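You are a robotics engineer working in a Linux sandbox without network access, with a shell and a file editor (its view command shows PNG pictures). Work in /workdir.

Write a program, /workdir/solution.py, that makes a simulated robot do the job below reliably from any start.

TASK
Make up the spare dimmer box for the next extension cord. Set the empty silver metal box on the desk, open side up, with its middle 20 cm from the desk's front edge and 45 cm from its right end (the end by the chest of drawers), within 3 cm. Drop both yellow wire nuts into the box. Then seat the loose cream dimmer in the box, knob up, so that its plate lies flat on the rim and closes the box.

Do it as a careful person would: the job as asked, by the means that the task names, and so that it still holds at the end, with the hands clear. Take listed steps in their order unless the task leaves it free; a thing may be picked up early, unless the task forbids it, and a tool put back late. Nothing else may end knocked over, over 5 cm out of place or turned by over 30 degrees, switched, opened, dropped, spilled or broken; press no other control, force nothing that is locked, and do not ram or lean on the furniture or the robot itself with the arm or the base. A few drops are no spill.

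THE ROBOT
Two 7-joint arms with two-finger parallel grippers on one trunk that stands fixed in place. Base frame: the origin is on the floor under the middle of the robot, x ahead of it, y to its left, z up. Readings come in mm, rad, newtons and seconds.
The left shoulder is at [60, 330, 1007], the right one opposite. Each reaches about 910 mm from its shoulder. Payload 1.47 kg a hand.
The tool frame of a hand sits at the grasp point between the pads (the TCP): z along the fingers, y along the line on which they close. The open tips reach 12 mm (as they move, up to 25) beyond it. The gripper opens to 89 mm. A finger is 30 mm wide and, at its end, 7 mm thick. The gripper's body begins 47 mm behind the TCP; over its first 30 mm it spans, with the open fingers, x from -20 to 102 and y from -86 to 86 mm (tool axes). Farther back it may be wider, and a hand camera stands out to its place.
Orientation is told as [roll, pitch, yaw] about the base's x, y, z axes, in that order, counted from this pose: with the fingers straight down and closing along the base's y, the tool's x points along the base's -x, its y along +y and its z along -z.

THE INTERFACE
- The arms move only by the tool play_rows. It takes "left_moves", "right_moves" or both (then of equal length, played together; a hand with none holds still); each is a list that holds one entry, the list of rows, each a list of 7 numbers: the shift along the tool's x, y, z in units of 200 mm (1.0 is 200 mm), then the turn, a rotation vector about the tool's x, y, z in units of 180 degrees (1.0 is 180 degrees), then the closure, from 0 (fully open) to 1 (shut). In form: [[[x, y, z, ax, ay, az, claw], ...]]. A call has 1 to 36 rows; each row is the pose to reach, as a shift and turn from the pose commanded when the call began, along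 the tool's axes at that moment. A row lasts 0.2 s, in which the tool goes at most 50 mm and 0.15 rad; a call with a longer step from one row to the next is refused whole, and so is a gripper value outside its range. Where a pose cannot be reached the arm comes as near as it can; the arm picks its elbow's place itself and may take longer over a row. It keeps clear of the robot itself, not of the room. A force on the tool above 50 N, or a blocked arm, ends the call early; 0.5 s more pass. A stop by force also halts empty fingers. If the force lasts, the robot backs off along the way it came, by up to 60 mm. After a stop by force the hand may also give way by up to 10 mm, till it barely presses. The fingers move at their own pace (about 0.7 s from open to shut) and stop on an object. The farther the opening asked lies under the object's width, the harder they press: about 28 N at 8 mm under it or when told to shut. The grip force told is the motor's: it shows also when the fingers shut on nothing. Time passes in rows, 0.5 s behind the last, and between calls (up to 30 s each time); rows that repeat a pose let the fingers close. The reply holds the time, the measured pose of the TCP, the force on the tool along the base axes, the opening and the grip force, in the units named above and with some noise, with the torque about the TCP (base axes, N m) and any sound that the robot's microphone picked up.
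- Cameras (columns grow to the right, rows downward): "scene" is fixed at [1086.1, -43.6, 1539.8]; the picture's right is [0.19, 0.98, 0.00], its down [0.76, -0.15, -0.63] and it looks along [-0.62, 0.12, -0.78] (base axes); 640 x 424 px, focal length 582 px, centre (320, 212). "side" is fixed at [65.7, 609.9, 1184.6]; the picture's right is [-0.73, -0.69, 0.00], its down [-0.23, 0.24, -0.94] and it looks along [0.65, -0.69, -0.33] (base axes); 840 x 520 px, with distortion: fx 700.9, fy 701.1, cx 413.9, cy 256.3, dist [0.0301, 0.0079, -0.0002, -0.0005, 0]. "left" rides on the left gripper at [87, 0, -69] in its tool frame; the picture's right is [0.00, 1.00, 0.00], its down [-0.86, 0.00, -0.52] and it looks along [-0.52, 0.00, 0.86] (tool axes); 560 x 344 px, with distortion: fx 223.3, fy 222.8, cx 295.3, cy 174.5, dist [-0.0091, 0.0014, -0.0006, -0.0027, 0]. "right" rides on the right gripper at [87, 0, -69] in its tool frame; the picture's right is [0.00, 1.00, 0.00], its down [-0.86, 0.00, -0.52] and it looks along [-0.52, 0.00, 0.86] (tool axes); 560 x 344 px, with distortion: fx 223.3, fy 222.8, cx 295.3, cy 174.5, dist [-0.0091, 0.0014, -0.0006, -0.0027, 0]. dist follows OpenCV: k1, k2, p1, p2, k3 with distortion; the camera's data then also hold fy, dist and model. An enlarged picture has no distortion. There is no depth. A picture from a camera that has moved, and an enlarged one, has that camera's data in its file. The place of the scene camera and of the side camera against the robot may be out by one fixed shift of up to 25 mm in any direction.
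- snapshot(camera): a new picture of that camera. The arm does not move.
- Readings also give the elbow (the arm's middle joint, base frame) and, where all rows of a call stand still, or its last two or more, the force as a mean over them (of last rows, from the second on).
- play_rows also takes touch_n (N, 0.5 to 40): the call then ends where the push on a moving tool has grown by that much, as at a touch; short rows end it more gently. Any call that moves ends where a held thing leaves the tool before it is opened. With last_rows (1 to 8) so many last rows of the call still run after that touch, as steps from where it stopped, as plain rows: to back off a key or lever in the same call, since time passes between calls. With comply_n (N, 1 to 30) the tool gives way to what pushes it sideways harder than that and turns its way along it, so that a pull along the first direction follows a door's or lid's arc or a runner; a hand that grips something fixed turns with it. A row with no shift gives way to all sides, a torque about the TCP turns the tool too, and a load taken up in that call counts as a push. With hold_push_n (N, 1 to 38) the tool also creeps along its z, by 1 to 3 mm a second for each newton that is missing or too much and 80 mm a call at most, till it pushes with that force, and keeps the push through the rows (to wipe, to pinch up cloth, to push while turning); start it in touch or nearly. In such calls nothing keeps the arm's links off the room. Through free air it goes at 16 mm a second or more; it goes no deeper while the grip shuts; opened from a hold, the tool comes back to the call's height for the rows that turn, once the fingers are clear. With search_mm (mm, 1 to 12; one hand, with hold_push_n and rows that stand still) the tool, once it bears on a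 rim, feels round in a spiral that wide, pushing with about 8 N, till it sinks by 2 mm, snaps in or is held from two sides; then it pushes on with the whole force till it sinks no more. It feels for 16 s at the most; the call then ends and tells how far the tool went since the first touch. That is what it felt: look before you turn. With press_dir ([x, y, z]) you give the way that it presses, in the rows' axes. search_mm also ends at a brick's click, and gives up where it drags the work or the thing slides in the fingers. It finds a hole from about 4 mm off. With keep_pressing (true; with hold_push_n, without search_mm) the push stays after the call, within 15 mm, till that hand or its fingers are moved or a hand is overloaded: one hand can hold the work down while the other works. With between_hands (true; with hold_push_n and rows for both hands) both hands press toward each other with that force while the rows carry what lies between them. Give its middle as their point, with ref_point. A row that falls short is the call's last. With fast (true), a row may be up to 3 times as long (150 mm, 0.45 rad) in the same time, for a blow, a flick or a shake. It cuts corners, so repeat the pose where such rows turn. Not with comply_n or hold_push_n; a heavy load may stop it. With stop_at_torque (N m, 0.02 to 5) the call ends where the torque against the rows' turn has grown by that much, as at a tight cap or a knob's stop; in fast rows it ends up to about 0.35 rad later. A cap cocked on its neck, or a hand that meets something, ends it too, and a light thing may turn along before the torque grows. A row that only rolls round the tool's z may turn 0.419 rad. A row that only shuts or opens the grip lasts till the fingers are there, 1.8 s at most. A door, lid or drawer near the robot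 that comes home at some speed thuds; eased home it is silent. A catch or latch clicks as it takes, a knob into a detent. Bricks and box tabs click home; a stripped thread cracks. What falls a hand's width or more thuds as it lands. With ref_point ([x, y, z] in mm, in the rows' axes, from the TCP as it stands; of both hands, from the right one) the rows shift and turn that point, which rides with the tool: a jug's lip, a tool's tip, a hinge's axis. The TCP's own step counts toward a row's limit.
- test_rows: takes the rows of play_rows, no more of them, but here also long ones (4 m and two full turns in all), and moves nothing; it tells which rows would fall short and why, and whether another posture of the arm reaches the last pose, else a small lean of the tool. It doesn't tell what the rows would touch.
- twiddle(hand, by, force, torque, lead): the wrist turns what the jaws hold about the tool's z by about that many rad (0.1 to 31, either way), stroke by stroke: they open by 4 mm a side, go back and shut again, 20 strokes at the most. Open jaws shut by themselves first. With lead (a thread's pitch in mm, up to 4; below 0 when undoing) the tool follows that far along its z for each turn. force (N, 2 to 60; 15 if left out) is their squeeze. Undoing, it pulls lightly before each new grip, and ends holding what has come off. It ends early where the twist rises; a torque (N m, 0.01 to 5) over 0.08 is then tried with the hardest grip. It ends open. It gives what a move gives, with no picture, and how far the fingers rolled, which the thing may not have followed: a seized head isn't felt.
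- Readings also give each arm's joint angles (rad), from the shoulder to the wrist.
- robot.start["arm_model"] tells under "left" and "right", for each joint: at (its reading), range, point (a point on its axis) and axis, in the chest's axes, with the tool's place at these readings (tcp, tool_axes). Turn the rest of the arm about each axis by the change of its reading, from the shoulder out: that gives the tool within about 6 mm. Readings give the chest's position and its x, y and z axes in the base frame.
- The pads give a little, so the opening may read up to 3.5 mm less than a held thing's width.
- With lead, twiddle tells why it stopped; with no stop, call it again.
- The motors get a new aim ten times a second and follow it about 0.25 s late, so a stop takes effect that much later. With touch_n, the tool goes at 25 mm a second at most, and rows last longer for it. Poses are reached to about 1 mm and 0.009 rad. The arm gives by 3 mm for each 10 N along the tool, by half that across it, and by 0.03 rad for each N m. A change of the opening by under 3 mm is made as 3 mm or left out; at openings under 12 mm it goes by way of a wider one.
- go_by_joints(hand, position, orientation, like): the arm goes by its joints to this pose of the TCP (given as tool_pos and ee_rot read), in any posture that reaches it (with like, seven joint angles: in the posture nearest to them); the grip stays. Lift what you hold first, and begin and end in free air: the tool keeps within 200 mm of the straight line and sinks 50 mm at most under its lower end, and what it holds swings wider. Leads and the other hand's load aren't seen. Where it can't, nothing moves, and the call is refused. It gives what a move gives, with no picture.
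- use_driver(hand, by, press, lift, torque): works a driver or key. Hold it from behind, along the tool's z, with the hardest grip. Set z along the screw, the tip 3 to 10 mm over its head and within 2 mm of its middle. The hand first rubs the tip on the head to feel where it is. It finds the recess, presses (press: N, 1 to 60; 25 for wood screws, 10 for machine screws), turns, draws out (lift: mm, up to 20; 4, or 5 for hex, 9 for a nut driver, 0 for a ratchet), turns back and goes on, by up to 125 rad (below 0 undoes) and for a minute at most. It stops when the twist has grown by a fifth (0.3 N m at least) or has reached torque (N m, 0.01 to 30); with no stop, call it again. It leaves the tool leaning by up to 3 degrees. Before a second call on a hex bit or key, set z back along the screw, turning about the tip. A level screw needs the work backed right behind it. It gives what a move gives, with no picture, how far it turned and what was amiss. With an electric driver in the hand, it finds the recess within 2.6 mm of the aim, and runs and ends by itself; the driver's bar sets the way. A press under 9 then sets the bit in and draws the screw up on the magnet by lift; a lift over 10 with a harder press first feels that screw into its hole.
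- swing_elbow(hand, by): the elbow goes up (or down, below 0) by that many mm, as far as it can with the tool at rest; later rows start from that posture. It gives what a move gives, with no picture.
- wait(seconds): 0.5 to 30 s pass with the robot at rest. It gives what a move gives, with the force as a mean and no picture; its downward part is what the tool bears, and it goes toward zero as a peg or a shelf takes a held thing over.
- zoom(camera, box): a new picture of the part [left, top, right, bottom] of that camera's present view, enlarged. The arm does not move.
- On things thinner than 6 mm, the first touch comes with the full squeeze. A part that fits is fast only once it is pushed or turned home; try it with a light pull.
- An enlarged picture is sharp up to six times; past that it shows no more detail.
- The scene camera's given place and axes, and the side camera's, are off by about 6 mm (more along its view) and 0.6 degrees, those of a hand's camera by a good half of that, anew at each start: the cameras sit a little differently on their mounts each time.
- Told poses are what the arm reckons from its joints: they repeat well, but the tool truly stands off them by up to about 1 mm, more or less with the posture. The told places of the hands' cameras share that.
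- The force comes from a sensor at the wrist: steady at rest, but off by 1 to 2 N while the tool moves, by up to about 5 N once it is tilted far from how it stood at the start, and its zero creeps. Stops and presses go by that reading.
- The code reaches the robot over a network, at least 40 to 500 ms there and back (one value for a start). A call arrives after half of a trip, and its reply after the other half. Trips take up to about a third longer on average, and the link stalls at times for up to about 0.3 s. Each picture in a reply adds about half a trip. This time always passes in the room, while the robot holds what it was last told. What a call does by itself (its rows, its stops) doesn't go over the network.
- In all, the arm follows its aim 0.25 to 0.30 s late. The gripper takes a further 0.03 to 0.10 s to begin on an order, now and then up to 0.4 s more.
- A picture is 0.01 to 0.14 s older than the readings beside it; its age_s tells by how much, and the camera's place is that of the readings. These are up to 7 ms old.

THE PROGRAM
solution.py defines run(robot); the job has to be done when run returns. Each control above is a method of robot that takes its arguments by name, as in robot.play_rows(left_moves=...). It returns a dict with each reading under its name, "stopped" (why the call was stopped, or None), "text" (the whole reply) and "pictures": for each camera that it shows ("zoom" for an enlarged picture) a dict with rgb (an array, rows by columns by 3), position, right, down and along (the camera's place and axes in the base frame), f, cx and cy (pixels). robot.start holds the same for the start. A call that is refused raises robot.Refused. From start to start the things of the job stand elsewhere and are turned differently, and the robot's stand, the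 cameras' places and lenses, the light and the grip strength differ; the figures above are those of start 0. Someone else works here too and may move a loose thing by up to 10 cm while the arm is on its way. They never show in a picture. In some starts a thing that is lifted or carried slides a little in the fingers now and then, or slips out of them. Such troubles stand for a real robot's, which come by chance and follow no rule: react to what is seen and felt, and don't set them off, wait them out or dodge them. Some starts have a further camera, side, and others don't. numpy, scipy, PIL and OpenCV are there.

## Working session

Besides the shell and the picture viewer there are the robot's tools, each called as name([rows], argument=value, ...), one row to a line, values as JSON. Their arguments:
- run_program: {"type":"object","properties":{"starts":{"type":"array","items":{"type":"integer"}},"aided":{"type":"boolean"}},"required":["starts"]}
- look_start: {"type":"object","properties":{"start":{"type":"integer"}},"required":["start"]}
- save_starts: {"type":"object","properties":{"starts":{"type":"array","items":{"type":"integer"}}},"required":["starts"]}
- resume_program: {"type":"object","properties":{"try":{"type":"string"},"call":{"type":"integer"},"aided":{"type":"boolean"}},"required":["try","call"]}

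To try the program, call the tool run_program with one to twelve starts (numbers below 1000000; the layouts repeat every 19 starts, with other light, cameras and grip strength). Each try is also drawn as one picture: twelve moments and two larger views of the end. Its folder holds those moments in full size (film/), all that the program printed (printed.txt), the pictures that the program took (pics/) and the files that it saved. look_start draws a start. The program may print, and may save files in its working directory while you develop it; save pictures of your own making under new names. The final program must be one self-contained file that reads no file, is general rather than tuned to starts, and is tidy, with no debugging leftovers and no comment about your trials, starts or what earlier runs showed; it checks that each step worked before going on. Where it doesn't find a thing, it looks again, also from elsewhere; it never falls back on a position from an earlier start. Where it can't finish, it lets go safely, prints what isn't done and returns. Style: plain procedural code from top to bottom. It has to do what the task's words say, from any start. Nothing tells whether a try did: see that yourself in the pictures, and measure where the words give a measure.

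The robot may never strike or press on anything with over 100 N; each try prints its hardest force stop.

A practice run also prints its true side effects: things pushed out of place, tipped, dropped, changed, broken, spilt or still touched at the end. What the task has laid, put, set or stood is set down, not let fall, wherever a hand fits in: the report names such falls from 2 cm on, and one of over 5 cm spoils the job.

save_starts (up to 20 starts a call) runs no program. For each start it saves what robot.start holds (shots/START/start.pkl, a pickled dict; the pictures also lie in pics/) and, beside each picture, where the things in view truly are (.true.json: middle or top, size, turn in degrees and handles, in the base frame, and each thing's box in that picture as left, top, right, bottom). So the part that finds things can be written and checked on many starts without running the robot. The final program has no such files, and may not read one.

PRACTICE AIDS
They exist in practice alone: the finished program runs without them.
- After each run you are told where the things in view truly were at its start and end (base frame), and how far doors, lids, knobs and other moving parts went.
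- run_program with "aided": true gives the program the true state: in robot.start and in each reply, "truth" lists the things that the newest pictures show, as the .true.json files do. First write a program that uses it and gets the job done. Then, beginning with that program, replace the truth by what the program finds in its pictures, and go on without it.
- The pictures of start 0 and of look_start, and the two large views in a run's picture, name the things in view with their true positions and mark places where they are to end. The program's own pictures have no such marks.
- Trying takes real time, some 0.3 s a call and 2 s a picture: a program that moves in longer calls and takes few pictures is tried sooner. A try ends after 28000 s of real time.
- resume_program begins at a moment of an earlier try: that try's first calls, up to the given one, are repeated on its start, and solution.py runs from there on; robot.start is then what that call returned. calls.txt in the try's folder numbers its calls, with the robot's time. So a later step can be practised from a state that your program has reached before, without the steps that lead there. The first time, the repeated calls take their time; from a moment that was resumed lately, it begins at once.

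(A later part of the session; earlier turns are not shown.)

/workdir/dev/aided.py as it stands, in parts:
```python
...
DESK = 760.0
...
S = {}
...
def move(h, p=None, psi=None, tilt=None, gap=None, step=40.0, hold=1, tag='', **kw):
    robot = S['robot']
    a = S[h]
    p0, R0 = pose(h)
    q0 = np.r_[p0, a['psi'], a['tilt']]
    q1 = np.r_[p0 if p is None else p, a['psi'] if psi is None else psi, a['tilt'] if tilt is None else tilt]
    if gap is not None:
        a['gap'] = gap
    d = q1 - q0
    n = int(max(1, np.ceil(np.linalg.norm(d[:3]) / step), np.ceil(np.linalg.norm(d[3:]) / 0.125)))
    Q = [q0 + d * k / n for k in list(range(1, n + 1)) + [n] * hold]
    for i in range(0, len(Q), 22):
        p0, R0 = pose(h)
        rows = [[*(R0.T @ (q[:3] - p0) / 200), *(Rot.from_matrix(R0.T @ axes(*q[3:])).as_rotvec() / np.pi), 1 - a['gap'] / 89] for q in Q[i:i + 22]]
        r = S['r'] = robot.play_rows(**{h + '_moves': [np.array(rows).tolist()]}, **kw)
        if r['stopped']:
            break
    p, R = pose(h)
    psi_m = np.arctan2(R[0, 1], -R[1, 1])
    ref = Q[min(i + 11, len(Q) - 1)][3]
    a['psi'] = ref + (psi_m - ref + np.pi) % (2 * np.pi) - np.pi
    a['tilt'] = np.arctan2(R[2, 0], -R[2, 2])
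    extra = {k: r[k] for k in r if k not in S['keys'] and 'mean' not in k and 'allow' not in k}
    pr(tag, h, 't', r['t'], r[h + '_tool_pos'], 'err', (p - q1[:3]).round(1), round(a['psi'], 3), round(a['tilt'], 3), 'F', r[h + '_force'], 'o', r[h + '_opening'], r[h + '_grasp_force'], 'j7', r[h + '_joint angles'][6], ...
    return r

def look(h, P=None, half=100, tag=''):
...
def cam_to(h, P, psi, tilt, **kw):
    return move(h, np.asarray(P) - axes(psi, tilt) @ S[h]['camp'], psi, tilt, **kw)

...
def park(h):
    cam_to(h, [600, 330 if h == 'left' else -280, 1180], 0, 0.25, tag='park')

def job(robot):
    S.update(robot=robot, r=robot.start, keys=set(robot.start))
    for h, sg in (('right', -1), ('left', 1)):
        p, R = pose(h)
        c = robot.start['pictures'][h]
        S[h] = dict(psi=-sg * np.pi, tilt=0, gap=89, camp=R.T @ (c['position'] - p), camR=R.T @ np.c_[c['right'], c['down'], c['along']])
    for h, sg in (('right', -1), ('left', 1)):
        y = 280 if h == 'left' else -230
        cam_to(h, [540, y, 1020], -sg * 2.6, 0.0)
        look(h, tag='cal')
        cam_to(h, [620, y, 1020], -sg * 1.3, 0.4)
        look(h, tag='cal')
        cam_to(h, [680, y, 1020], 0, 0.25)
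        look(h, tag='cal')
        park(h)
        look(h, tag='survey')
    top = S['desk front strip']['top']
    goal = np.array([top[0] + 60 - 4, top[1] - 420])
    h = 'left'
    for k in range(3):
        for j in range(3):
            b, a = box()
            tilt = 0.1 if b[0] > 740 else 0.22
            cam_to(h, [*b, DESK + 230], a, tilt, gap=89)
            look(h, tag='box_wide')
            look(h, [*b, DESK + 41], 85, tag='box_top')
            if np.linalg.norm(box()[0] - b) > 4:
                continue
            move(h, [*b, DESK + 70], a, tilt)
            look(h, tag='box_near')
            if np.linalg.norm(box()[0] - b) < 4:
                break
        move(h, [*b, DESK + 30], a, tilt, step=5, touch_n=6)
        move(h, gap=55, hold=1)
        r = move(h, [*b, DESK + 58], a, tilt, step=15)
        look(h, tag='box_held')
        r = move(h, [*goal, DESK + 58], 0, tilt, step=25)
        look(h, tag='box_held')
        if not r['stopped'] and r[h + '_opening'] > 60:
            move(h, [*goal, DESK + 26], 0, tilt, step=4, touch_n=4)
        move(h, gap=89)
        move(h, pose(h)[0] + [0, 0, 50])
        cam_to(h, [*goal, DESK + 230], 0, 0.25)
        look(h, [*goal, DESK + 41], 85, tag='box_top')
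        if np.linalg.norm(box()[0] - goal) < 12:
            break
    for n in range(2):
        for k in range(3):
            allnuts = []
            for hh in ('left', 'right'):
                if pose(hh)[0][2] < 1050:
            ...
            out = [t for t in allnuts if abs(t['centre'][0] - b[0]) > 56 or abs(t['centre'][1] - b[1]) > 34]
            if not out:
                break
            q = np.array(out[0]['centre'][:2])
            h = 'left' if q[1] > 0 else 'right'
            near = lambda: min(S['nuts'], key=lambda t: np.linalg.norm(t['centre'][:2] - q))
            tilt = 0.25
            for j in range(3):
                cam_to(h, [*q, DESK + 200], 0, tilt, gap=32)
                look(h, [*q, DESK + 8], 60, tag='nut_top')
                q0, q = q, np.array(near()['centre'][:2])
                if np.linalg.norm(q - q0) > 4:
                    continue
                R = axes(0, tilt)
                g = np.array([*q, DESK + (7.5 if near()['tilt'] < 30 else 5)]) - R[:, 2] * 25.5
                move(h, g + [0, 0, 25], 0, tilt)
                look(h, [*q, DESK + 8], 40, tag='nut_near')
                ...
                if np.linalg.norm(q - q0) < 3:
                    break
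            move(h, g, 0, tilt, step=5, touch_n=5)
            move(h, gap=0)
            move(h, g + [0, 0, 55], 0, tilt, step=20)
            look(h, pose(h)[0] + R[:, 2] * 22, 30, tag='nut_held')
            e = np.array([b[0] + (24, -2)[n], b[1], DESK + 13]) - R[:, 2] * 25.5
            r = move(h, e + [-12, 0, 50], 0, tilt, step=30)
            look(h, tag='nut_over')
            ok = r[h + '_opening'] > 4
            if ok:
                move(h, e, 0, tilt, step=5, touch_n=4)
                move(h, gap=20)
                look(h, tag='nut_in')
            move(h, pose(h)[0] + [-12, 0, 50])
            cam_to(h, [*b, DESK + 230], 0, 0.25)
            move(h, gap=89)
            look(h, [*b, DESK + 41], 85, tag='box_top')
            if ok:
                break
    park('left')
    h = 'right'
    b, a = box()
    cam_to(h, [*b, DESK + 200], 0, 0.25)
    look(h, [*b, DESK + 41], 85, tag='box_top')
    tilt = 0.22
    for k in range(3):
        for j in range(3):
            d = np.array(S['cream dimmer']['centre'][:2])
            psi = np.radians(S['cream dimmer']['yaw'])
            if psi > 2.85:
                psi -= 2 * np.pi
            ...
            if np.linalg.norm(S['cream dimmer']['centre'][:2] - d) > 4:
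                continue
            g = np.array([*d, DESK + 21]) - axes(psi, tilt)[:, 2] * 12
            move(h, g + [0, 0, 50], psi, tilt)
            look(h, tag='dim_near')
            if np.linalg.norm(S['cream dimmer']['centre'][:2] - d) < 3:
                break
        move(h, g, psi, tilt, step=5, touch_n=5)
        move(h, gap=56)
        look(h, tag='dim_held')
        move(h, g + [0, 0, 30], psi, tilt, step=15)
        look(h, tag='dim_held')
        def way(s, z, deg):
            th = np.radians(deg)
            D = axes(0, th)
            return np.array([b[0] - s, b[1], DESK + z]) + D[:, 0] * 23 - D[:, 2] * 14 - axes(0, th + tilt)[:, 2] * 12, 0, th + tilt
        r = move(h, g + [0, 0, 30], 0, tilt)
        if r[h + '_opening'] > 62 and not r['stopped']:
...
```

View /workdir/pics/m.png

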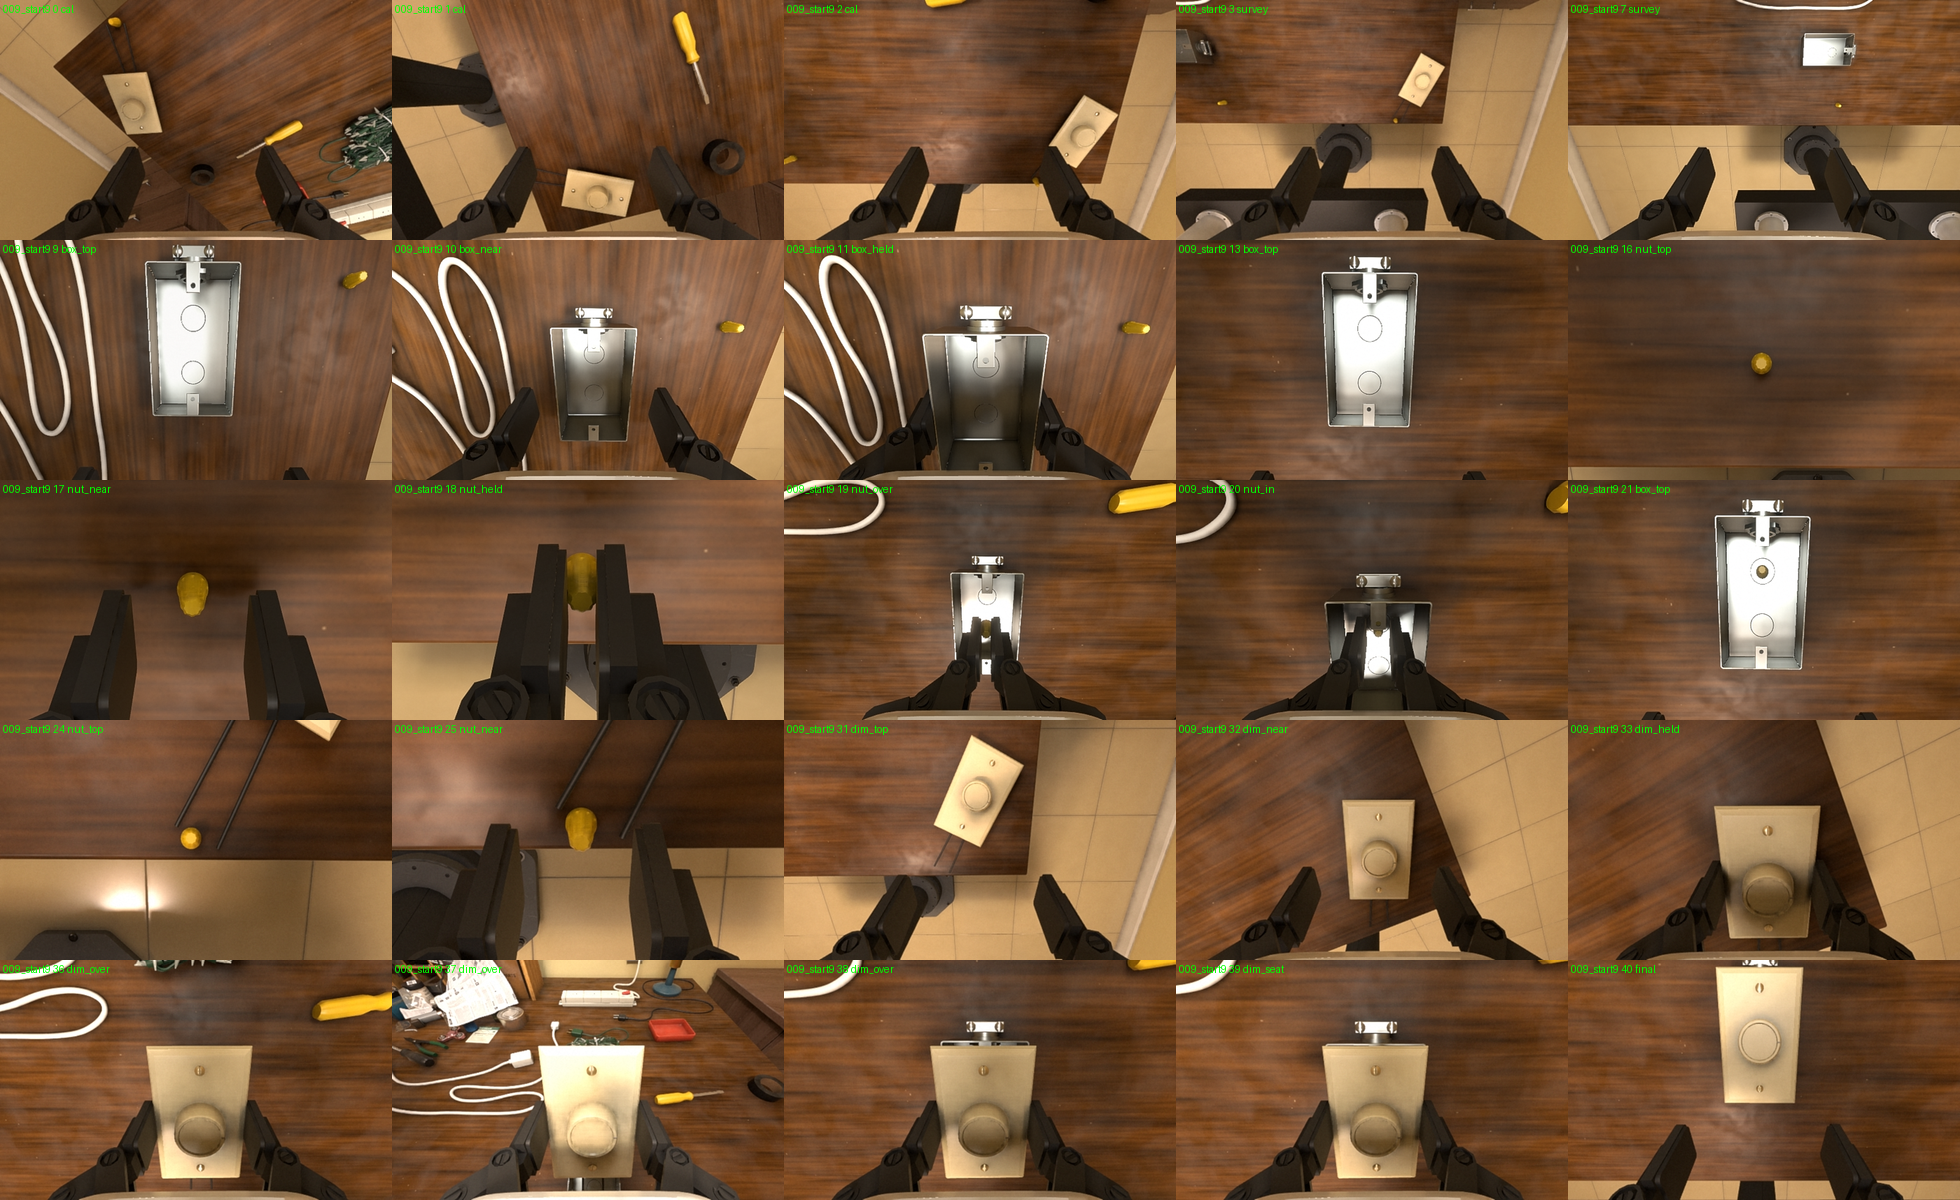

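```bash
cd /workdir; python3 - <<'E'
s=open('dev/aided.py').read()
s=s.replace("S[h] = dict(psi=-sg * np.pi,","S[h] = dict(psi=sg * np.sign(robot.start[h + '_joint angles'][6]) * np.pi,")
s=s.replace("cam_to(h, [540, y, 1020], -sg * 2.6, 0.0)","sg = -np.sign(S[h]['psi'])\n        cam_to(h, [520, y, 1030], -sg * 2.6, 0.0)")
s=s.replace("cam_to(h, [620, y, 1020], -sg * 1.3, 0.4)","cam_to(h, [620, y, 1030], -sg * 1.3, 0.3)")
s=s.replace("cam_to(h, [680, y, 1020], 0, 0.25)","cam_to(h, [560, y, 1030], 0, 0.5)")
s=s.replace("y = 280 if h == 'left' else -230","y = 280 if h == 'left' else -180")
s=s.replace("cam_to(h, [600, 330 if h == 'left' else -280, 1180], 0, 0.25, tag='park')","cam_to(h, [500, 330 if h == 'left' else -280, 1220], 0, 0.5, tag='park')")
s=s.replace("cam_to(h, [*b, DESK + 230], a, tilt, gap=89)","cam_to(h, [*b, DESK + 230], 0, 0.4, gap=89)")
s=s.replace("DESK + 230], 0, 0.25","DESK + 230], 0, 0.4").replace("DESK + 200], 0, 0.25","DESK + 200], 0, 0.4").replace("cam_to(h, [*q, DESK + 200], 0, tilt, gap=32)","cam_to(h, [*q, DESK + 200], 0, 0.4, gap=32)")
s=s.replace("""            look(h, tag='box_wide')\n""","").replace("""            look(h, tag='nut_over')\n""","").replace("""                look(h, tag='nut_in')\n""","")
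s=s.replace("""        move(h, gap=56)
        look(h, tag='dim_held')""","""        move(h, gap=56)""")
s=s.replace("r['stopped'] or '', extra or ''","(r['stopped'] or '')[:90], [v[:150] for k, v in extra.items() if 'stopped' not in k] or ''")
open('dev/aided.py','w').write(s)
E
cp dev/aided.py solution.py; python3 -c "
import pickle,glob
for s in range(20):
    st=pickle.load(open(f'shots/{s}/start.pkl','rb'));print(s,st['left_joint angles'],st['right_joint angles'])
"
```

```text
0 [1.271, -0.436, -0.859, 2.107, -0.333, 1.342, -2.602] [1.468, -0.442, -0.857, 2.009, -0.333, 1.438, -2.435]
1 [1.311, -0.798, -0.707, 2.14, -0.487, 1.653, -2.414] [0.784, -0.264, -0.126, 1.883, -0.031, 1.518, -2.477]
2 [-0.499, 0.131, -0.244, 1.707, 0.033, 1.309, 2.391] [1.381, -0.588, -0.763, 2.018, -0.398, 1.574, -2.429]
3 [0.634, -0.456, -0.29, 2.224, -0.129, 1.36, -2.742] [1.466, -0.473, -0.869, 2.072, -0.361, 1.398, -2.419]
4 [0.667, -0.335, -0.258, 2.072, -0.086, 1.396, -2.704] [1.011, -0.433, -0.351, 2.046, -0.145, 1.506, -2.442]
5 [-0.18, -0.318, -0.579, 1.911, -0.171, 1.501, 2.416] [1.456, -0.328, -0.885, 2.075, -0.262, 1.29, -2.47]
6 [-0.939, -0.267, 0.016, 2.065, 0.003, 1.344, 2.22] [0.745, -0.229, -0.07, 1.991, -0.017, 1.381, -2.463]
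7 [-0.506, -0.276, -0.307, 2.143, -0.086, 1.265, 2.365] [0.805, -0.258, -0.136, 1.979, -0.035, 1.415, -2.463]
8 [0.614, -0.466, -0.274, 2.133, -0.122, 1.463, -2.758] [1.456, -0.316, -0.862, 1.983, -0.243, 1.375, -2.477]
9 [1.065, -0.496, -0.396, 2.054, -0.185, 1.55, -2.428] [1.429, -0.459, -0.86, 2.121, -0.351, 1.346, -2.435]
10 [-0.962, -0.269, 0.133, 2.1, 0.037, 1.309, 2.299] [1.129, -0.499, -0.443, 2.072, -0.208, 1.527, -2.398]
11 [1.194, -0.405, -0.796, 2.039, -0.29, 1.403, -2.653] [1.454, -0.337, -0.888, 2.101, -0.271, 1.267, -2.466]
12 [1.208, -0.712, -0.639, 2.061, -0.405, 1.677, -2.494] [0.916, -0.279, -0.239, 1.908, -0.065, 1.508, -2.449]
13 [1.449, -0.672, -0.843, 2.155, -0.485, 1.484, -2.367] [0.26, 0.037, 0.211, 1.869, -0.009, 1.237, -2.669]
14 [0.651, -0.38, -0.264, 2.089, -0.098, 1.421, -2.723] [1.487, -0.403, -0.873, 1.981, -0.309, 1.433, -2.442]
15 [1.052, -0.408, -0.374, 1.988, -0.145, 1.538, -2.431] [1.04, -0.438, -0.377, 2.093, -0.159, 1.463, -2.429]
16 [-0.579, -0.274, -0.281, 2.002, -0.077, 1.41, 2.309] [1.07, -0.208, -0.541, 1.96, -0.108, 1.361, -2.58]
17 [1.419, -0.86, -0.777, 2.187, -0.564, 1.634, -2.332] [0.147, 0.178, 0.408, 1.473, -0.07, 1.504, -2.588]
18 [-1.388, -0.435, 1.023, 1.976, 0.374, 1.414, 2.672] [0.824, -0.309, -0.175, 2.047, -0.054, 1.4, -2.473]
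19 [1.306, -0.567, -0.787, 1.981, -0.393, 1.583, -2.541] [0.932, -0.326, -0.265, 2.002, -0.084, 1.454, -2.45]
```

run_program(starts=[2,3,5,6,7,12,14,18], aided=true)

```text
start 2: the program ran to its end; ended at 134 s after 100 calls; force stops 0; side effects: none; picture: runs/010_start2/film.png
truly, at the start (base frame, mm): galvanized metal box middle [700.0, 213.0, 780.0], turned -90.0 degrees; desk front strip top [600.0, 350.0, 760.0], turned -90.0 degrees; yellow wire nut middle [525.0, -26.0, 769.0], turned 124.0 degrees; yellow wire nut middle [479.0, -7.0, 769.0], turned -81.0 degrees; cream dimmer middle [620.0, -431.0, 773.0], turned 41.0 degrees; cream dimmer knob middle [620.0, -431.0, 794.0], turned to 0.0 degrees (shut 0.0, open 300.0); spare dimmer lead middle [558.0, -471.0, 762.0]
truly, at the end (base frame, mm): galvanized metal box middle [664.0, -70.0, 780.0], turned 0.0 degrees; desk front strip top [600.0, 350.0, 760.0], turned -90.0 degrees; yellow wire nut middle [671.0, -68.0, 772.0], turned 139.0 degrees; yellow wire nut middle [656.0, -69.0, 772.0], turned -77.0 degrees; cream dimmer middle [650.0, -69.0, 794.0], turned 0.0 degrees; second plate screw middle [609.0, -69.0, 807.0], turned to 0.0 degrees (shut 1080.0, open 0.0); cream dimmer knob middle [651.0, -69.0, 815.0], turned to 0.0 degrees (shut 0.0, open 300.0); spare dimmer lead middle [609.0, -65.0, 774.0]; first plate screw middle [692.0, -69.0, 806.0], turned to 0.0 degrees (shut 1080.0, open 0.0); far clamp screw middle [723.0, -58.0, 787.0], turned to 0.0 degrees (shut 720.0, open 0.0); near clamp screw middle [723.0, -81.0, 787.0], turned to 0.0 degrees (shut 720.0, open 0.0); clamp strap middle [723.0, -70.0, 785.0], slid to 0.1 (shut 2.0, open 0.0);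 string light bundle middle [846.0, -62.0, 782.0], turned -78.0 degrees; short screwdriver middle [790.0, -268.0, 769.0], turned -82.0 degrees; string light wire middle [898.0, -155.0, 766.0]; string light bundle middle [926.0, -72.0, 782.0], turned -84.0 degrees
truly, parts that move: cream dimmer knob turns from 0 (shut) to 300 (open) degrees: 0 at the start, 0 to 0 on the way, 0 at the end; clamp strap slides from 2 (shut) to 0 (open) mm: 0.1 at the start, 0.1 to 0.1 on the way, 0.1 at the end; first plate screw turns from 1080 (shut) to 0 (open) degrees: -0 at the start, -0 to -0 on the way, 0 at the end; second plate screw turns from 1080 (shut) to 0 (open) degrees: -0 at the start, -0 to -0 on the way, 0 at the end; near clamp screw turns from 720 (shut) to 0 (open) degrees: -0 at the start, -0 to -0 on the way, 0 at the end; far clamp screw turns from 720 (shut) to 0 (open) degrees: -0 at the start, -0 to -0 on the way, 0 at the end; wire stripper handle turns from 0 (shut) to 18 (open) degrees: 0 at the start, 0 to 0 on the way, 0 at the end; spinner wheel turns from 0 (shut) to 360 (open) degrees: -0 at the start, -0 to -0 on the way, -0 at the end

start 3: the program ran to its end; ended at 125 s after 101 calls; force stops 0; side effects: none; picture: runs/010_start3/film.png
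truly, at the start (base frame, mm): galvanized metal box middle [563.0, 323.0, 780.0], turned -90.0 degrees; desk front strip top [550.0, 450.0, 760.0], turned -90.0 degrees; yellow wire nut middle [667.0, 139.0, 769.0], turned -48.0 degrees; yellow wire nut middle [447.0, -249.0, 769.0], turned 70.0 degrees; cream dimmer middle [650.0, -321.0, 773.0], turned 97.0 degrees; near clamp screw middle [552.0, 264.0, 787.0], turned to -0.0 degrees (shut 720.0, open 0.0); clamp strap middle [563.0, 264.0, 785.0], slid to 0.1 (shut 2.0, open 0.0); far clamp screw middle [575.0, 264.0, 787.0], turned to -0.0 degrees (shut 720.0, open 0.0); cream dimmer knob middle [650.0, -321.0, 794.0], turned to 0.0 degrees (shut 0.0, open 300.0); short screwdriver middle [740.0, -168.0, 769.0], turned -82.0 degrees; spare dimmer lead middle [648.0, -395.0, 762.0]; spare dimmer lead middle [669.0, -392.0, 762.0]
truly, at the end (base frame, mm): galvanized metal box middle [608.0, 29.0, 780.0], turned 0.0 degrees; desk front strip top [550.0, 450.0, 760.0], turned -90.0 degrees; yellow wire nut middle [611.0, 21.0, 768.0], turned 36.0 degrees; yellow wire nut middle [626.0, 26.0, 772.0], turned 74.0 degrees; cream dimmer middle [598.0, 25.0, 795.0], turned 0.0 degrees; second plate screw middle [557.0, 26.0, 807.0], turned to 0.0 degrees (shut 1080.0, open 0.0); cream dimmer knob middle [598.0, 25.0, 816.0], turned to 0.0 degrees (shut 0.0, open 300.0); first plate screw middle [640.0, 25.0, 807.0], turned to -0.0 degrees (shut 1080.0, open 0.0); near clamp screw middle [668.0, 18.0, 787.0], turned to 0.0 degrees (shut 720.0, open 0.0); far clamp screw middle [668.0, 41.0, 787.0], turned to 0.0 degrees (shut 720.0, open 0.0); clamp strap middle [668.0, 29.0, 785.0], slid to 0.1 (shut 2.0, open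 0.0); string light bundle middle [796.0, 38.0, 782.0], turned -78.0 degrees; short screwdriver middle [740.0, -168.0, 769.0], turned -82.0 degrees; string light wire middle [848.0, -55.0, 766.0]; string light bundle middle [876.0, 28.0, 782.0], turned -84.0 degrees; extension cord socket middle [842.0, 206.0, 772.0], turned 20.0 degrees
truly, parts that move: near clamp screw turns from 720 (shut) to 0 (open) degrees: -0 at the start, -0 to -0 on the way, 0 at the end; clamp strap slides from 2 (shut) to 0 (open) mm: 0.1 at the start, 0.1 to 0.1 on the way, 0.1 at the end; far clamp screw turns from 720 (shut) to 0 (open) degrees: -0 at the start, -0 to -0 on the way, 0 at the end; cream dimmer knob turns from 0 (shut) to 300 (open) degrees: 0 at the start, 0 to 0 on the way, 0 at the end; first plate screw turns from 1080 (shut) to 0 (open) degrees: -0 at the start, -0 to -0 on the way, -0 at the end; second plate screw turns from 1080 (shut) to 0 (open) degrees: -0 at the start, -0 to -0 on the way, 0 at the end; wire stripper handle turns from 0 (shut) to 18 (open) degrees: 0 at the start, 0 to 0 on the way, 0 at the end

start 5: the program ran to its end; ended at 163 s after 100 calls; force stops 0; side effects: none; picture: runs/010_start5/film.png
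truly, at the start (base frame, mm): galvanized metal box middle [761.0, 431.0, 780.0], turned -90.0 degrees; desk front strip top [650.0, 450.0, 760.0], turned -90.0 degrees; yellow wire nut middle [750.0, 170.0, 769.0], turned -45.0 degrees; yellow wire nut middle [578.0, -194.0, 769.0], turned 92.0 degrees; cream dimmer middle [596.0, -321.0, 773.0], turned 128.0 degrees; cream dimmer knob middle [596.0, -321.0, 794.0], turned to 0.0 degrees (shut 0.0, open 300.0); spare dimmer lead middle [632.0, -385.0, 762.0]; spare dimmer lead middle [649.0, -372.0, 762.0]
truly, at the end (base frame, mm): galvanized metal box middle [716.0, 31.0, 780.0], turned 0.0 degrees; desk front strip top [650.0, 450.0, 760.0], turned -90.0 degrees; yellow wire nut middle [731.0, 31.0, 772.0], turned -45.0 degrees; yellow wire nut middle [706.0, 32.0, 772.0], turned 94.0 degrees; cream dimmer middle [706.0, 31.0, 795.0], turned -2.0 degrees; second plate screw middle [664.0, 32.0, 807.0], turned to -0.1 degrees (shut 1080.0, open 0.0); cream dimmer knob middle [706.0, 31.0, 816.0], turned to 0.0 degrees (shut 0.0, open 300.0); spare dimmer lead middle [672.0, 12.0, 776.0]; spare dimmer lead middle [673.0, 52.0, 776.0]; first plate screw middle [747.0, 30.0, 807.0], turned to 0.0 degrees (shut 1080.0, open 0.0); near clamp screw middle [775.0, 20.0, 787.0], turned to 0.0 degrees (shut 720.0, open 0.0); far clamp screw middle [775.0, 43.0, 787.0], turned to 0.0 degrees (shut 720.0, open 0.0); clamp strap middle [775.0, 31.0, 785.0], slid to 0.1 (shut 2.0, open 0.0); string light bundle middle [896.0, 38.0, 782.0], turned -78.0 degrees; short screwdriver middle [840.0, -168.0, 769.0], turned -82.0 degrees; string light wire middle [948.0, -55.0, 766.0]
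truly, parts that move: cream dimmer knob turns from 0 (shut) to 300 (open) degrees: 0 at the start, 0 to 0 on the way, 0 at the end; first plate screw turns from 1080 (shut) to 0 (open) degrees: -0 at the start, -0 to -0 on the way, 0 at the end; second plate screw turns from 1080 (shut) to 0 (open) degrees: -0 at the start, -0.1 to -0 on the way, -0.1 at the end; clamp strap slides from 2 (shut) to 0 (open) mm: 0.1 at the start, 0.1 to 0.1 on the way, 0.1 at the end; near clamp screw turns from 720 (shut) to 0 (open) degrees: -0 at the start, -0 to -0 on the way, 0 at the end; far clamp screw turns from 720 (shut) to 0 (open) degrees: -0 at the start, -0 to -0 on the way, 0 at the end; wire stripper handle turns from 0 (shut) to 18 (open) degrees: 0 at the start, 0 to 0 on the way, 0 at the end; white dimmer knob turns from 0 (shut) to 300 (open) degrees: -0 at the start, -0 to -0 on the way, -0 at the end

start 6: the program ran to its end; ended at 136 s after 104 calls; force stops 0; side effects: none; picture: runs/010_start6/film.png
truly, at the start (base frame, mm): galvanized metal box middle [705.0, 344.0, 780.0], turned -90.0 degrees; desk front strip top [600.0, 350.0, 760.0], turned -90.0 degrees; yellow wire nut middle [502.0, 261.0, 769.0], turned 18.0 degrees; yellow wire nut middle [550.0, -39.0, 769.0], turned 43.0 degrees; cream dimmer middle [604.0, -220.0, 773.0], turned -41.0 degrees; spare dimmer lead middle [542.0, -181.0, 762.0]; spare dimmer lead middle [556.0, -165.0, 762.0]; cream dimmer knob middle [604.0, -220.0, 794.0], turned to 0.0 degrees (shut 0.0, open 300.0); first plate screw middle [635.0, -247.0, 786.0], turned to -0.0 degrees (shut 1080.0, open 0.0)
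truly, at the end (base frame, mm): galvanized metal box middle [664.0, -70.0, 780.0], turned 0.0 degrees; desk front strip top [600.0, 350.0, 760.0], turned -90.0 degrees; yellow wire nut middle [679.0, -71.0, 772.0], turned 16.0 degrees; yellow wire nut middle [653.0, -71.0, 772.0], turned 43.0 degrees; cream dimmer middle [656.0, -71.0, 794.0], turned 0.0 degrees; second plate screw middle [614.0, -71.0, 806.0], turned to 0.0 degrees (shut 1080.0, open 0.0); cream dimmer knob middle [656.0, -71.0, 815.0], turned to 0.0 degrees (shut 0.0, open 300.0); spare dimmer lead middle [627.0, -90.0, 772.0]; spare dimmer lead middle [626.0, -52.0, 772.0]; first plate screw middle [697.0, -70.0, 807.0], turned to 0.0 degrees (shut 1080.0, open 0.0); near clamp screw middle [723.0, -82.0, 787.0], turned to 0.0 degrees (shut 720.0, open 0.0); far clamp screw middle [723.0, -59.0, 787.0], turned to 0.0 degrees (shut 720.0, open 0.0); clamp strap middle [723.0, -70.0, 785.0], slid to 0.1 (shut 2.0, open 0.0); string light bundle middle [846.0, -62.0, 782.0], turned -78.0 degrees; short screwdriver middle [790.0, -268.0, 769.0], turned -82.0 degrees; string light wire middle [898.0, -155.0, 766.0]
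truly, parts that move: cream dimmer knob turns from 0 (shut) to 300 (open) degrees: 0 at the start, 0 to 0 on the way, 0 at the end; first plate screw turns from 1080 (shut) to 0 (open) degrees: -0 at the start, -0 to -0 on the way, 0 at the end; second plate screw turns from 1080 (shut) to 0 (open) degrees: -0 at the start, -0 to -0 on the way, 0 at the end; near clamp screw turns from 720 (shut) to 0 (open) degrees: -0 at the start, -0 to -0 on the way, 0 at the end; clamp strap slides from 2 (shut) to 0 (open) mm: 0.1 at the start, 0.1 to 0.1 on the way, 0.1 at the end; far clamp screw turns from 720 (shut) to 0 (open) degrees: -0 at the start, -0 to -0 on the way, 0 at the end; near clamp screw turns from 720 (shut) to 0 (open) degrees: -0 at the start, -0 to -0 on the way, -0 at the end; near clamp screw turns from 720 (shut) to 0 (open) degrees: 0 at the start, 0 to 0 on the way, 0 at the end

start 7: the program ran to its end; ended at 149 s after 102 calls; force stops 0; side effects: none; picture: runs/010_start7/film.png
truly, at the start (base frame, mm): galvanized metal box middle [715.0, 261.0, 780.0], turned -90.0 degrees; desk front strip top [600.0, 400.0, 760.0], turned -90.0 degrees; yellow wire nut middle [615.0, 271.0, 769.0], turned -170.0 degrees; yellow wire nut middle [473.0, -132.0, 769.0], turned -106.0 degrees; cream dimmer middle [563.0, -267.0, 773.0], turned 180.0 degrees; cream dimmer knob middle [563.0, -267.0, 794.0], turned to 0.0 degrees (shut 0.0, open 300.0); spare dimmer lead middle [636.0, -257.0, 762.0]; spare dimmer lead middle [636.0, -278.0, 762.0]
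truly, at the end (base frame, mm): galvanized metal box middle [653.0, -21.0, 780.0], turned -6.0 degrees; desk front strip top [600.0, 400.0, 760.0], turned -90.0 degrees; yellow wire nut middle [667.0, -18.0, 772.0], turned -167.0 degrees; yellow wire nut middle [643.0, -21.0, 772.0], turned -106.0 degrees; cream dimmer middle [645.0, -20.0, 795.0], turned 0.0 degrees; second plate screw middle [603.0, -20.0, 807.0], turned to 0.0 degrees (shut 1080.0, open 0.0); cream dimmer knob middle [645.0, -20.0, 816.0], turned to 0.0 degrees (shut 0.0, open 300.0); spare dimmer lead middle [614.0, -40.0, 773.0]; spare dimmer lead middle [616.0, 2.0, 773.0]; first plate screw middle [686.0, -20.0, 807.0], turned to -0.0 degrees (shut 1080.0, open 0.0); near clamp screw middle [711.0, -38.0, 787.0], turned to 0.0 degrees (shut 720.0, open 0.0); far clamp screw middle [713.0, -15.0, 787.0], turned to 0.0 degrees (shut 720.0, open 0.0); clamp strap middle [712.0, -27.0, 785.0], slid to 0.1 (shut 2.0, open 0.0); string light bundle middle [846.0, -12.0, 782.0], turned -78.0 degrees; short screwdriver middle [790.0, -218.0, 769.0], turned -82.0 degrees; string light wire middle [898.0, -104.0, 766.0]
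truly, parts that move: cream dimmer knob turns from 0 (shut) to 300 (open) degrees: 0 at the start, 0 to 0 on the way, 0 at the end; second plate screw turns from 1080 (shut) to 0 (open) degrees: -0 at the start, -0 to -0 on the way, 0 at the end; first plate screw turns from 1080 (shut) to 0 (open) degrees: -0 at the start, -0 to -0 on the way, -0 at the end; near clamp screw turns from 720 (shut) to 0 (open) degrees: -0 at the start, -0 to -0 on the way, 0 at the end; clamp strap slides from 2 (shut) to 0 (open) mm: 0.1 at the start, 0.1 to 0.1 on the way, 0.1 at the end; far clamp screw turns from 720 (shut) to 0 (open) degrees: -0 at the start, -0 to -0 on the way, 0 at the end; wire stripper handle turns from 0 (shut) to 18 (open) degrees: 0 at the start, 0 to 0 on the way, 0 at the end

start 12: the program ran to its end; ended at 154 s after 104 calls; force stops 0; side effects: none; picture: runs/010_start12/film.png
truly, at the start (base frame, mm): galvanized metal box middle [743.0, 233.0, 780.0], turned -90.0 degrees; desk front strip top [650.0, 450.0, 760.0], turned -90.0 degrees; yellow wire nut middle [712.0, 131.0, 769.0], turned 157.0 degrees; yellow wire nut middle [517.0, 102.0, 769.0], turned -131.0 degrees; cream dimmer middle [738.0, -233.0, 773.0], turned 103.0 degrees
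truly, at the end (base frame, mm): galvanized metal box middle [716.0, 31.0, 780.0], turned 1.0 degrees; desk front strip top [650.0, 450.0, 760.0], turned -90.0 degrees; yellow wire nut middle [734.0, 32.0, 772.0], turned 162.0 degrees; yellow wire nut middle [705.0, 30.0, 772.0], turned -134.0 degrees; cream dimmer middle [707.0, 32.0, 795.0], turned 0.0 degrees; second plate screw middle [666.0, 32.0, 807.0], turned to 0.0 degrees (shut 1080.0, open 0.0); cream dimmer knob middle [707.0, 32.0, 816.0], turned to 0.0 degrees (shut 0.0, open 300.0); spare dimmer lead middle [663.0, 14.0, 781.0]; spare dimmer lead middle [662.0, 47.0, 780.0]; first plate screw middle [749.0, 31.0, 807.0], turned to 0.0 degrees (shut 1080.0, open 0.0); far clamp screw middle [775.0, 43.0, 787.0], turned to 0.0 degrees (shut 720.0, open 0.0); near clamp screw middle [776.0, 20.0, 787.0], turned to 0.0 degrees (shut 720.0, open 0.0); clamp strap middle [775.0, 32.0, 785.0], slid to 0.1 (shut 2.0, open 0.0); string light bundle middle [896.0, 38.0, 782.0], turned -78.0 degrees; short screwdriver middle [840.0, -168.0, 769.0], turned -82.0 degrees; string light wire middle [948.0, -55.0, 766.0]
truly, parts that move: cream dimmer knob turns from 0 (shut) to 300 (open) degrees: 0 at the start, 0 to 0 on the way, 0 at the end; first plate screw turns from 1080 (shut) to 0 (open) degrees: -0 at the start, -0 to -0 on the way, 0 at the end; second plate screw turns from 1080 (shut) to 0 (open) degrees: -0 at the start, -0 to -0 on the way, 0 at the end; near clamp screw turns from 720 (shut) to 0 (open) degrees: -0 at the start, -0 to -0 on the way, 0 at the end; clamp strap slides from 2 (shut) to 0 (open) mm: 0.1 at the start, 0.1 to 0.1 on the way, 0.1 at the end; far clamp screw turns from 720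 (shut) to 0 (open) degrees: -0 at the start, -0 to -0 on the way, 0 at the end

start 14: the program ran to its end; ended at 146 s after 100 calls; force stops 0; side effects: none; picture: runs/010_start14/film.png
truly, at the start (base frame, mm): galvanized metal box middle [682.0, 276.0, 780.0], turned -90.0 degrees; desk front strip top [650.0, 450.0, 760.0], turned -90.0 degrees; yellow wire nut middle [517.0, 4.0, 769.0], turned -110.0 degrees; yellow wire nut middle [561.0, -48.0, 769.0], turned 101.0 degrees; cream dimmer middle [623.0, -227.0, 773.0], turned 87.0 degrees; cream dimmer knob middle [623.0, -227.0, 794.0], turned to 0.0 degrees (shut 0.0, open 300.0); spare dimmer lead middle [609.0, -299.0, 762.0]; spare dimmer lead middle [630.0, -300.0, 762.0]; clamp strap middle [682.0, 217.0, 785.0], slid to 0.1 (shut 2.0, open 0.0)
truly, at the end (base frame, mm): galvanized metal box middle [714.0, 30.0, 780.0], turned 0.0 degrees; desk front strip top [650.0, 450.0, 760.0], turned -90.0 degrees; yellow wire nut middle [729.0, 30.0, 772.0], turned -107.0 degrees; yellow wire nut middle [703.0, 30.0, 772.0], turned 103.0 degrees; cream dimmer middle [705.0, 30.0, 795.0], turned 0.0 degrees; second plate screw middle [664.0, 30.0, 807.0], turned to -0.0 degrees (shut 1080.0, open 0.0); cream dimmer knob middle [705.0, 30.0, 816.0], turned to 0.0 degrees (shut 0.0, open 300.0); spare dimmer lead middle [677.0, 49.0, 772.0]; spare dimmer lead middle [677.0, 11.0, 772.0]; first plate screw middle [747.0, 30.0, 807.0], turned to 0.0 degrees (shut 1080.0, open 0.0); far clamp screw middle [774.0, 42.0, 787.0], turned to 0.0 degrees (shut 720.0, open 0.0); near clamp screw middle [774.0, 19.0, 787.0], turned to 0.0 degrees (shut 720.0, open 0.0); clamp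 strap middle [774.0, 31.0, 785.0], slid to 0.1 (shut 2.0, open 0.0); string light bundle middle [896.0, 38.0, 782.0], turned -78.0 degrees; short screwdriver middle [840.0, -168.0, 769.0], turned -82.0 degrees; string light wire middle [948.0, -55.0, 766.0]
truly, parts that move: cream dimmer knob turns from 0 (shut) to 300 (open) degrees: 0 at the start, 0 to 0 on the way, 0 at the end; clamp strap slides from 2 (shut) to 0 (open) mm: 0.1 at the start, 0.1 to 0.1 on the way, 0.1 at the end; first plate screw turns from 1080 (shut) to 0 (open) degrees: -0 at the start, -0 to -0 on the way, 0 at the end; second plate screw turns from 1080 (shut) to 0 (open) degrees: -0 at the start, -0 to -0 on the way, -0 at the end; near clamp screw turns from 720 (shut) to 0 (open) degrees: -0 at the start, -0 to -0 on the way, 0 at the end; far clamp screw turns from 720 (shut) to 0 (open) degrees: -0 at the start, -0 to -0 on the way, 0 at the end

start 18: the program ran to its end; ended at 138 s after 100 calls; force stops 0; side effects: none; picture: runs/010_start18/film.png
truly, at the start (base frame, mm): galvanized metal box middle [680.0, 352.0, 780.0], turned -90.0 degrees; desk front strip top [650.0, 400.0, 760.0], turned -90.0 degrees; yellow wire nut middle [530.0, 115.0, 769.0], turned -45.0 degrees; yellow wire nut middle [645.0, 71.0, 769.0], turned -61.0 degrees; cream dimmer middle [569.0, -149.0, 773.0], turned -96.0 degrees; cream dimmer knob middle [569.0, -149.0, 794.0], turned to 0.0 degrees (shut 0.0, open 300.0); clamp strap middle [680.0, 293.0, 785.0], slid to 0.1 (shut 2.0, open 0.0); spare dimmer lead middle [566.0, -76.0, 762.0]; spare dimmer lead middle [587.0, -78.0, 762.0]
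truly, at the end (base frame, mm): galvanized metal box middle [714.0, -20.0, 780.0], turned 0.0 degrees; desk front strip top [650.0, 400.0, 760.0], turned -90.0 degrees; yellow wire nut middle [729.0, -20.0, 772.0], turned -45.0 degrees; yellow wire nut middle [704.0, -20.0, 772.0], turned -63.0 degrees; cream dimmer middle [707.0, -20.0, 795.0], turned 0.0 degrees; second plate screw middle [665.0, -20.0, 807.0], turned to 0.0 degrees (shut 1080.0, open 0.0); cream dimmer knob middle [707.0, -20.0, 816.0], turned to 0.0 degrees (shut 0.0, open 300.0); spare dimmer lead middle [675.0, -39.0, 773.0]; spare dimmer lead middle [677.0, -1.0, 772.0]; first plate screw middle [748.0, -20.0, 807.0], turned to 0.0 degrees (shut 1080.0, open 0.0); near clamp screw middle [773.0, -31.0, 787.0], turned to 0.0 degrees (shut 720.0, open 0.0); far clamp screw middle [773.0, -8.0, 787.0], turned to 0.0 degrees (shut 720.0, open 0.0); clamp strap middle [773.0, -20.0, 785.0], slid to 0.1 (shut 2.0, open 0.0); string light bundle middle [896.0, -12.0, 782.0], turned -78.0 degrees; short screwdriver middle [840.0, -218.0, 769.0], turned -82.0 degrees; string light wire middle [948.0, -105.0, 766.0]
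truly, parts that move: cream dimmer knob turns from 0 (shut) to 300 (open) degrees: 0 at the start, 0 to 0 on the way, 0 at the end; clamp strap slides from 2 (shut) to 0 (open) mm: 0.1 at the start, 0.1 to 0.1 on the way, 0.1 at the end; first plate screw turns from 1080 (shut) to 0 (open) degrees: -0 at the start, -0 to -0 on the way, 0 at the end; second plate screw turns from 1080 (shut) to 0 (open) degrees: -0 at the start, -0 to -0 on the way, 0 at the end; near clamp screw turns from 720 (shut) to 0 (open) degrees: -0 at the start, -0 to -0 on the way, 0 at the end; far clamp screw turns from 720 (shut) to 0 (open) degrees: -0 at the start, -0 to -0 on the way, 0 at the end; wire stripper handle turns from 0 (shut) to 18 (open) degrees: 0 at the start, 0 to 0 on the way, 0 at the end; white dimmer knob turns from 0 (shut) to 300 (open) degrees: 0 at the start, 0 to 0 on the way, 0 at the end
```

```bash
cd /workdir; cat > dev/hist.py <<'E'
import pickle,sys,numpy as np
for d in sys.argv[1:]:
    print('==',d)
    last={}
    for k,e in enumerate(pickle.load(open(d+'/log.pkl','rb'))):
        for t in e['truth']:
            n=t['name']
            if n not in('galvanized metal box','cream dimmer','yellow wire nut'): continue
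            key=(tuple(t['centre']),t['yaw'],t['tilt'])
            seen=last.setdefault(n,[])
            if any(np.abs(np.subtract(key[0],s[0])).max()<=1 and abs((key[1]-s[1]+180)%360-180)<=1 for s in seen): continue
            seen.append(key)
            held=e['tag'].endswith(('held','over','seat'))
            if k>7: print(' ',k,e['tag'],n[:5],[int(x) for x in key[0]],int(key[1]),key[2],('inhand',(e['R'].T@(t['centre']-e['p'])).round(0).astype(int).tolist()) if held else '',end=';')
    print()
E
python3 dev/hist.py runs/010_start{2,3,5,6,7,12}; for s in 2 3 5 6 7 12 14 18; do echo == $s; grep -E "\['|stopped" runs/010_start$s/log.txt | grep -v "as much as" | sed 's/F \[.*elb//' | cut -c1-260; done
```

```text
== runs/010_start2
  10 box_held galva [700, 213, 809] -90 0 ('inhand', [6, 0, 11]);  11 box_held galva [663, -69, 808] 0 1 ('inhand', [5, 0, 11]);  12 box_top galva [664, -70, 780] 0 0 ;  17 nut_held yello [526, -25, 824] 124 1 ('inhand', [1, -1, 24]);  18 box_top yello [670, -67, 772] 139 0 ;  23 nut_held yello [480, -6, 824] -80 1 ('inhand', [1, -2, 24]);  24 box_top yello [656, -69, 772] -77 0 ;  28 dim_held cream [620, -432, 803] 41 0 ('inhand', [-2, 0, 20]);  29 dim_held cream [694, -179, 839] 0 3 ('inhand', [-2, -1, 21]);  30 dim_over cream [694, -70, 839] 0 3 ('inhand', [-2, -1, 21]);  31 dim_over cream [682, -70, 916] 0 57 ('inhand', [-7, 0, 25]);  32 dim_over cream [650, -69, 803] 0 2 ('inhand', [-8, -1, 25]);  33 dim_seat cream [650, -69, 794] 0 1 ('inhand', [-9, -1, 25]);
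== runs/010_start3
  10 box_held galva [563, 323, 808] -90 1 ('inhand', [6, -1, 12]);  11 box_held galva [609, 29, 780] 0 0 ('inhand', [-5, 1, 40]);  17 nut_held yello [667, 139, 824] -48 1 ('inhand', [0, 0, 24]);  18 box_top yello [613, 26, 768] 23 96 ;  23 nut_held yello [448, -251, 824] 70 1 ('inhand', [1, 2, 24]);  24 box_top yello [611, 21, 768] 36 96 ;  24 box_top yello [626, 26, 772] 74 0 ;  30 dim_held cream [649, -321, 802] 98 0 ('inhand', [-2, -1, 20]);  31 dim_held cream [639, -83, 840] 0 1 ('inhand', [-1, 2, 21]);  32 dim_over cream [639, 26, 840] 0 1 ('inhand', [0, 3, 21]);  33 dim_over cream [624, 25, 923] 0 55 ('inhand', [-1, 4, 21]);  34 dim_over cream [598, 26, 804] 0 3 ('inhand', [-5, 2, 25]);  35 dim_seat cream [598, 26, 799] 0 3 ('inhand', [-5, 2, 25]);  36 final cream [598, 25, 795] 0 0 ;
== runs/010_start5
  10 box_held galva [761, 431, 808] -90 0 ('inhand', [7, 0, 10]);  11 box_held galva [715, 30, 809] 0 0 ('inhand', [9, -1, 10]);  12 box_top galva [716, 31, 780] 0 0 ;  17 nut_held yello [749, 171, 824] -45 0 ('inhand', [0, -1, 24]);  18 box_top yello [731, 31, 772] -45 0 ;  23 nut_held yello [578, -193, 823] 92 1 ('inhand', [0, -1, 25]);  24 box_top yello [706, 32, 772] 95 0 ;  28 dim_held cream [597, -321, 802] 128 0 ('inhand', [-3, 1, 20]);  29 dim_held cream [745, -78, 840] 0 0 ('inhand', [-3, -1, 20]);  30 dim_over cream [744, 16, 841] -1 0 ('inhand', [-3, 0, 20]);  31 dim_over cream [731, 32, 920] 0 54 ('inhand', [-3, -1, 21]);  32 dim_over cream [706, 32, 810] 0 0 ('inhand', [-2, 0, 20]);  33 dim_seat cream [707, 32, 802] 0 1 ('inhand', [-2, -1, 20]);  34 final cream [706, 31, 795] -2 0 ;
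== runs/010_start6
  10 box_held galva [706, 344, 809] -90 0 ('inhand', [6, -1, 11]);  11 box_held galva [664, -71, 807] 0 0 ('inhand', [6, 0, 11]);  12 box_top galva [664, -70, 780] 0 0 ;  16 nut_near yello [576, 263, 769] 20 0 ;  19 nut_held yello [575, 262, 825] 21 0 ('inhand', [0, 1, 23]);  20 box_top yello [679, -70, 772] 16 0 ;  25 nut_held yello [550, -40, 822] 42 0 ('inhand', [0, 1, 25]);  26 box_top yello [653, -70, 772] 43 0 ;  30 dim_held cream [603, -220, 803] -41 1 ('inhand', [-2, 0, 19]);  31 dim_held cream [693, -181, 840] 0 1 ('inhand', [-3, 1, 20]);  32 dim_over cream [693, -70, 841] 0 1 ('inhand', [-2, 1, 20]);  33 dim_over cream [678, -71, 921] 0 55 ('inhand', [-3, 0, 20]);  34 dim_over cream [655, -71, 809] 0 0 ('inhand', [-2, 1, 21]);  35 dim_seat cream [656, -71, 794] 0 1 ('inhand', [-2, 1, 20]);
== runs/010_start7
  10 box_held galva [715, 262, 807] -90 1 ('inhand', [5, 0, 11]);  11 box_held galva [653, -21, 781] -6 0 ('inhand', [-12, 0, 39]);  17 nut_held yello [615, 272, 825] -170 0 ('inhand', [1, -1, 24]);  18 box_top yello [667, -18, 772] -167 0 ;  23 nut_held yello [473, -132, 818] -106 1 ('inhand', [0, 0, 30]);  24 box_top yello [643, -20, 772] -106 0 ;  28 dim_held cream [563, -267, 804] 180 1 ('inhand', [-1, 0, 19]);  29 dim_held cream [681, -129, 842] 0 0 ('inhand', [-3, 0, 19]);  30 dim_over cream [683, -21, 841] 0 0 ('inhand', [-2, 0, 19]);  31 dim_over cream [667, -21, 922] 0 55 ('inhand', [-2, 1, 18]);  32 dim_over cream [644, -21, 811] 0 0 ('inhand', [-2, 1, 19]);  33 dim_seat cream [645, -20, 804] 0 0 ('inhand', [-2, 1, 19]);  34 final cream [645, -20, 795] 0 0 ;
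== runs/010_start12
  10 box_held galva [743, 233, 808] -90 0 ('inhand', [7, -1, 10]);  11 box_held galva [715, 30, 807] 0 0 ('inhand', [7, 0, 11]);  12 box_top galva [716, 31, 780] 1 0 ;  17 nut_held yello [712, 131, 823] 158 1 ('inhand', [0, 0, 25]);  18 box_top yello [733, 32, 772] 161 0 ;  22 nut_near yello [529, 14, 769] -131 0 ;  25 nut_held yello [528, 14, 823] -131 1 ('inhand', [0, 0, 25]);  26 box_top yello [705, 30, 772] -134 0 ;  30 dim_held cream [739, -233, 803] 103 1 ('inhand', [-2, 1, 20]);  31 dim_held cream [745, -79, 840] 0 3 ('inhand', [-2, 0, 21]);  32 dim_over cream [747, 15, 839] 0 6 ('inhand', [-1, -1, 22]);  33 dim_over cream [733, 32, 921] 0 61 ('inhand', [-2, 0, 23]);  34 dim_over cream [708, 31, 803] 0 2 ('inhand', [-3, 0, 27]);  35 dim_seat cream [707, 31, 796] 0 2 ('inhand', [-3, 0, 26]);
== 2
 right t 64.3 [664.7, -70.0, 832.4] err [-8.6  0.  34.7] -0.001 0.246  [185.1, -78.1, 1103.9] stopped in row 4 (right hand): the held thing left the tool; the commanded pose is now the 
== 3
 left t 53.0 [605.1, 29.0, 847.1] err [-0.2  0.  -0.6] 0.002 0.255  [169.0, 147.1, 1215.0] stopped in row 6 (left hand): the held thing left the tool; the commanded pose is now the  
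== 5
(-15, 75, 0) right t 138.4 [742.4, 16.1, 861.5] err [ -0.6 -14.9   0.8] -0.006 0.222  [321.9, -191.9, 1037.1]  ['row 10 (row 10: the arm is stretched; short by 5.0 mm and 0.0 rad)']
== 6
== 7
== 12
(-15, 75, 0) right t 132.3 [743.5, 14.2, 860.5] err [  0.5 -16.7  -0.2] -0.006 0.218  [320.0, -189.2, 1036.0]  ['row 11 (row 11: the arm is stretched; short by 7.0 mm and 0.0 rad)']
== 14
(-15, 75, 0) right t 123.3 [739.8, 19.4, 860.7] err [ -1.2 -10.6  -0. ] -0.002 0.218  [317.0, -183.8, 1042.2]  ['row 12 (row 12: the arm is stretched; short by 10.0 mm and 0.0 rad)']
== 18
```

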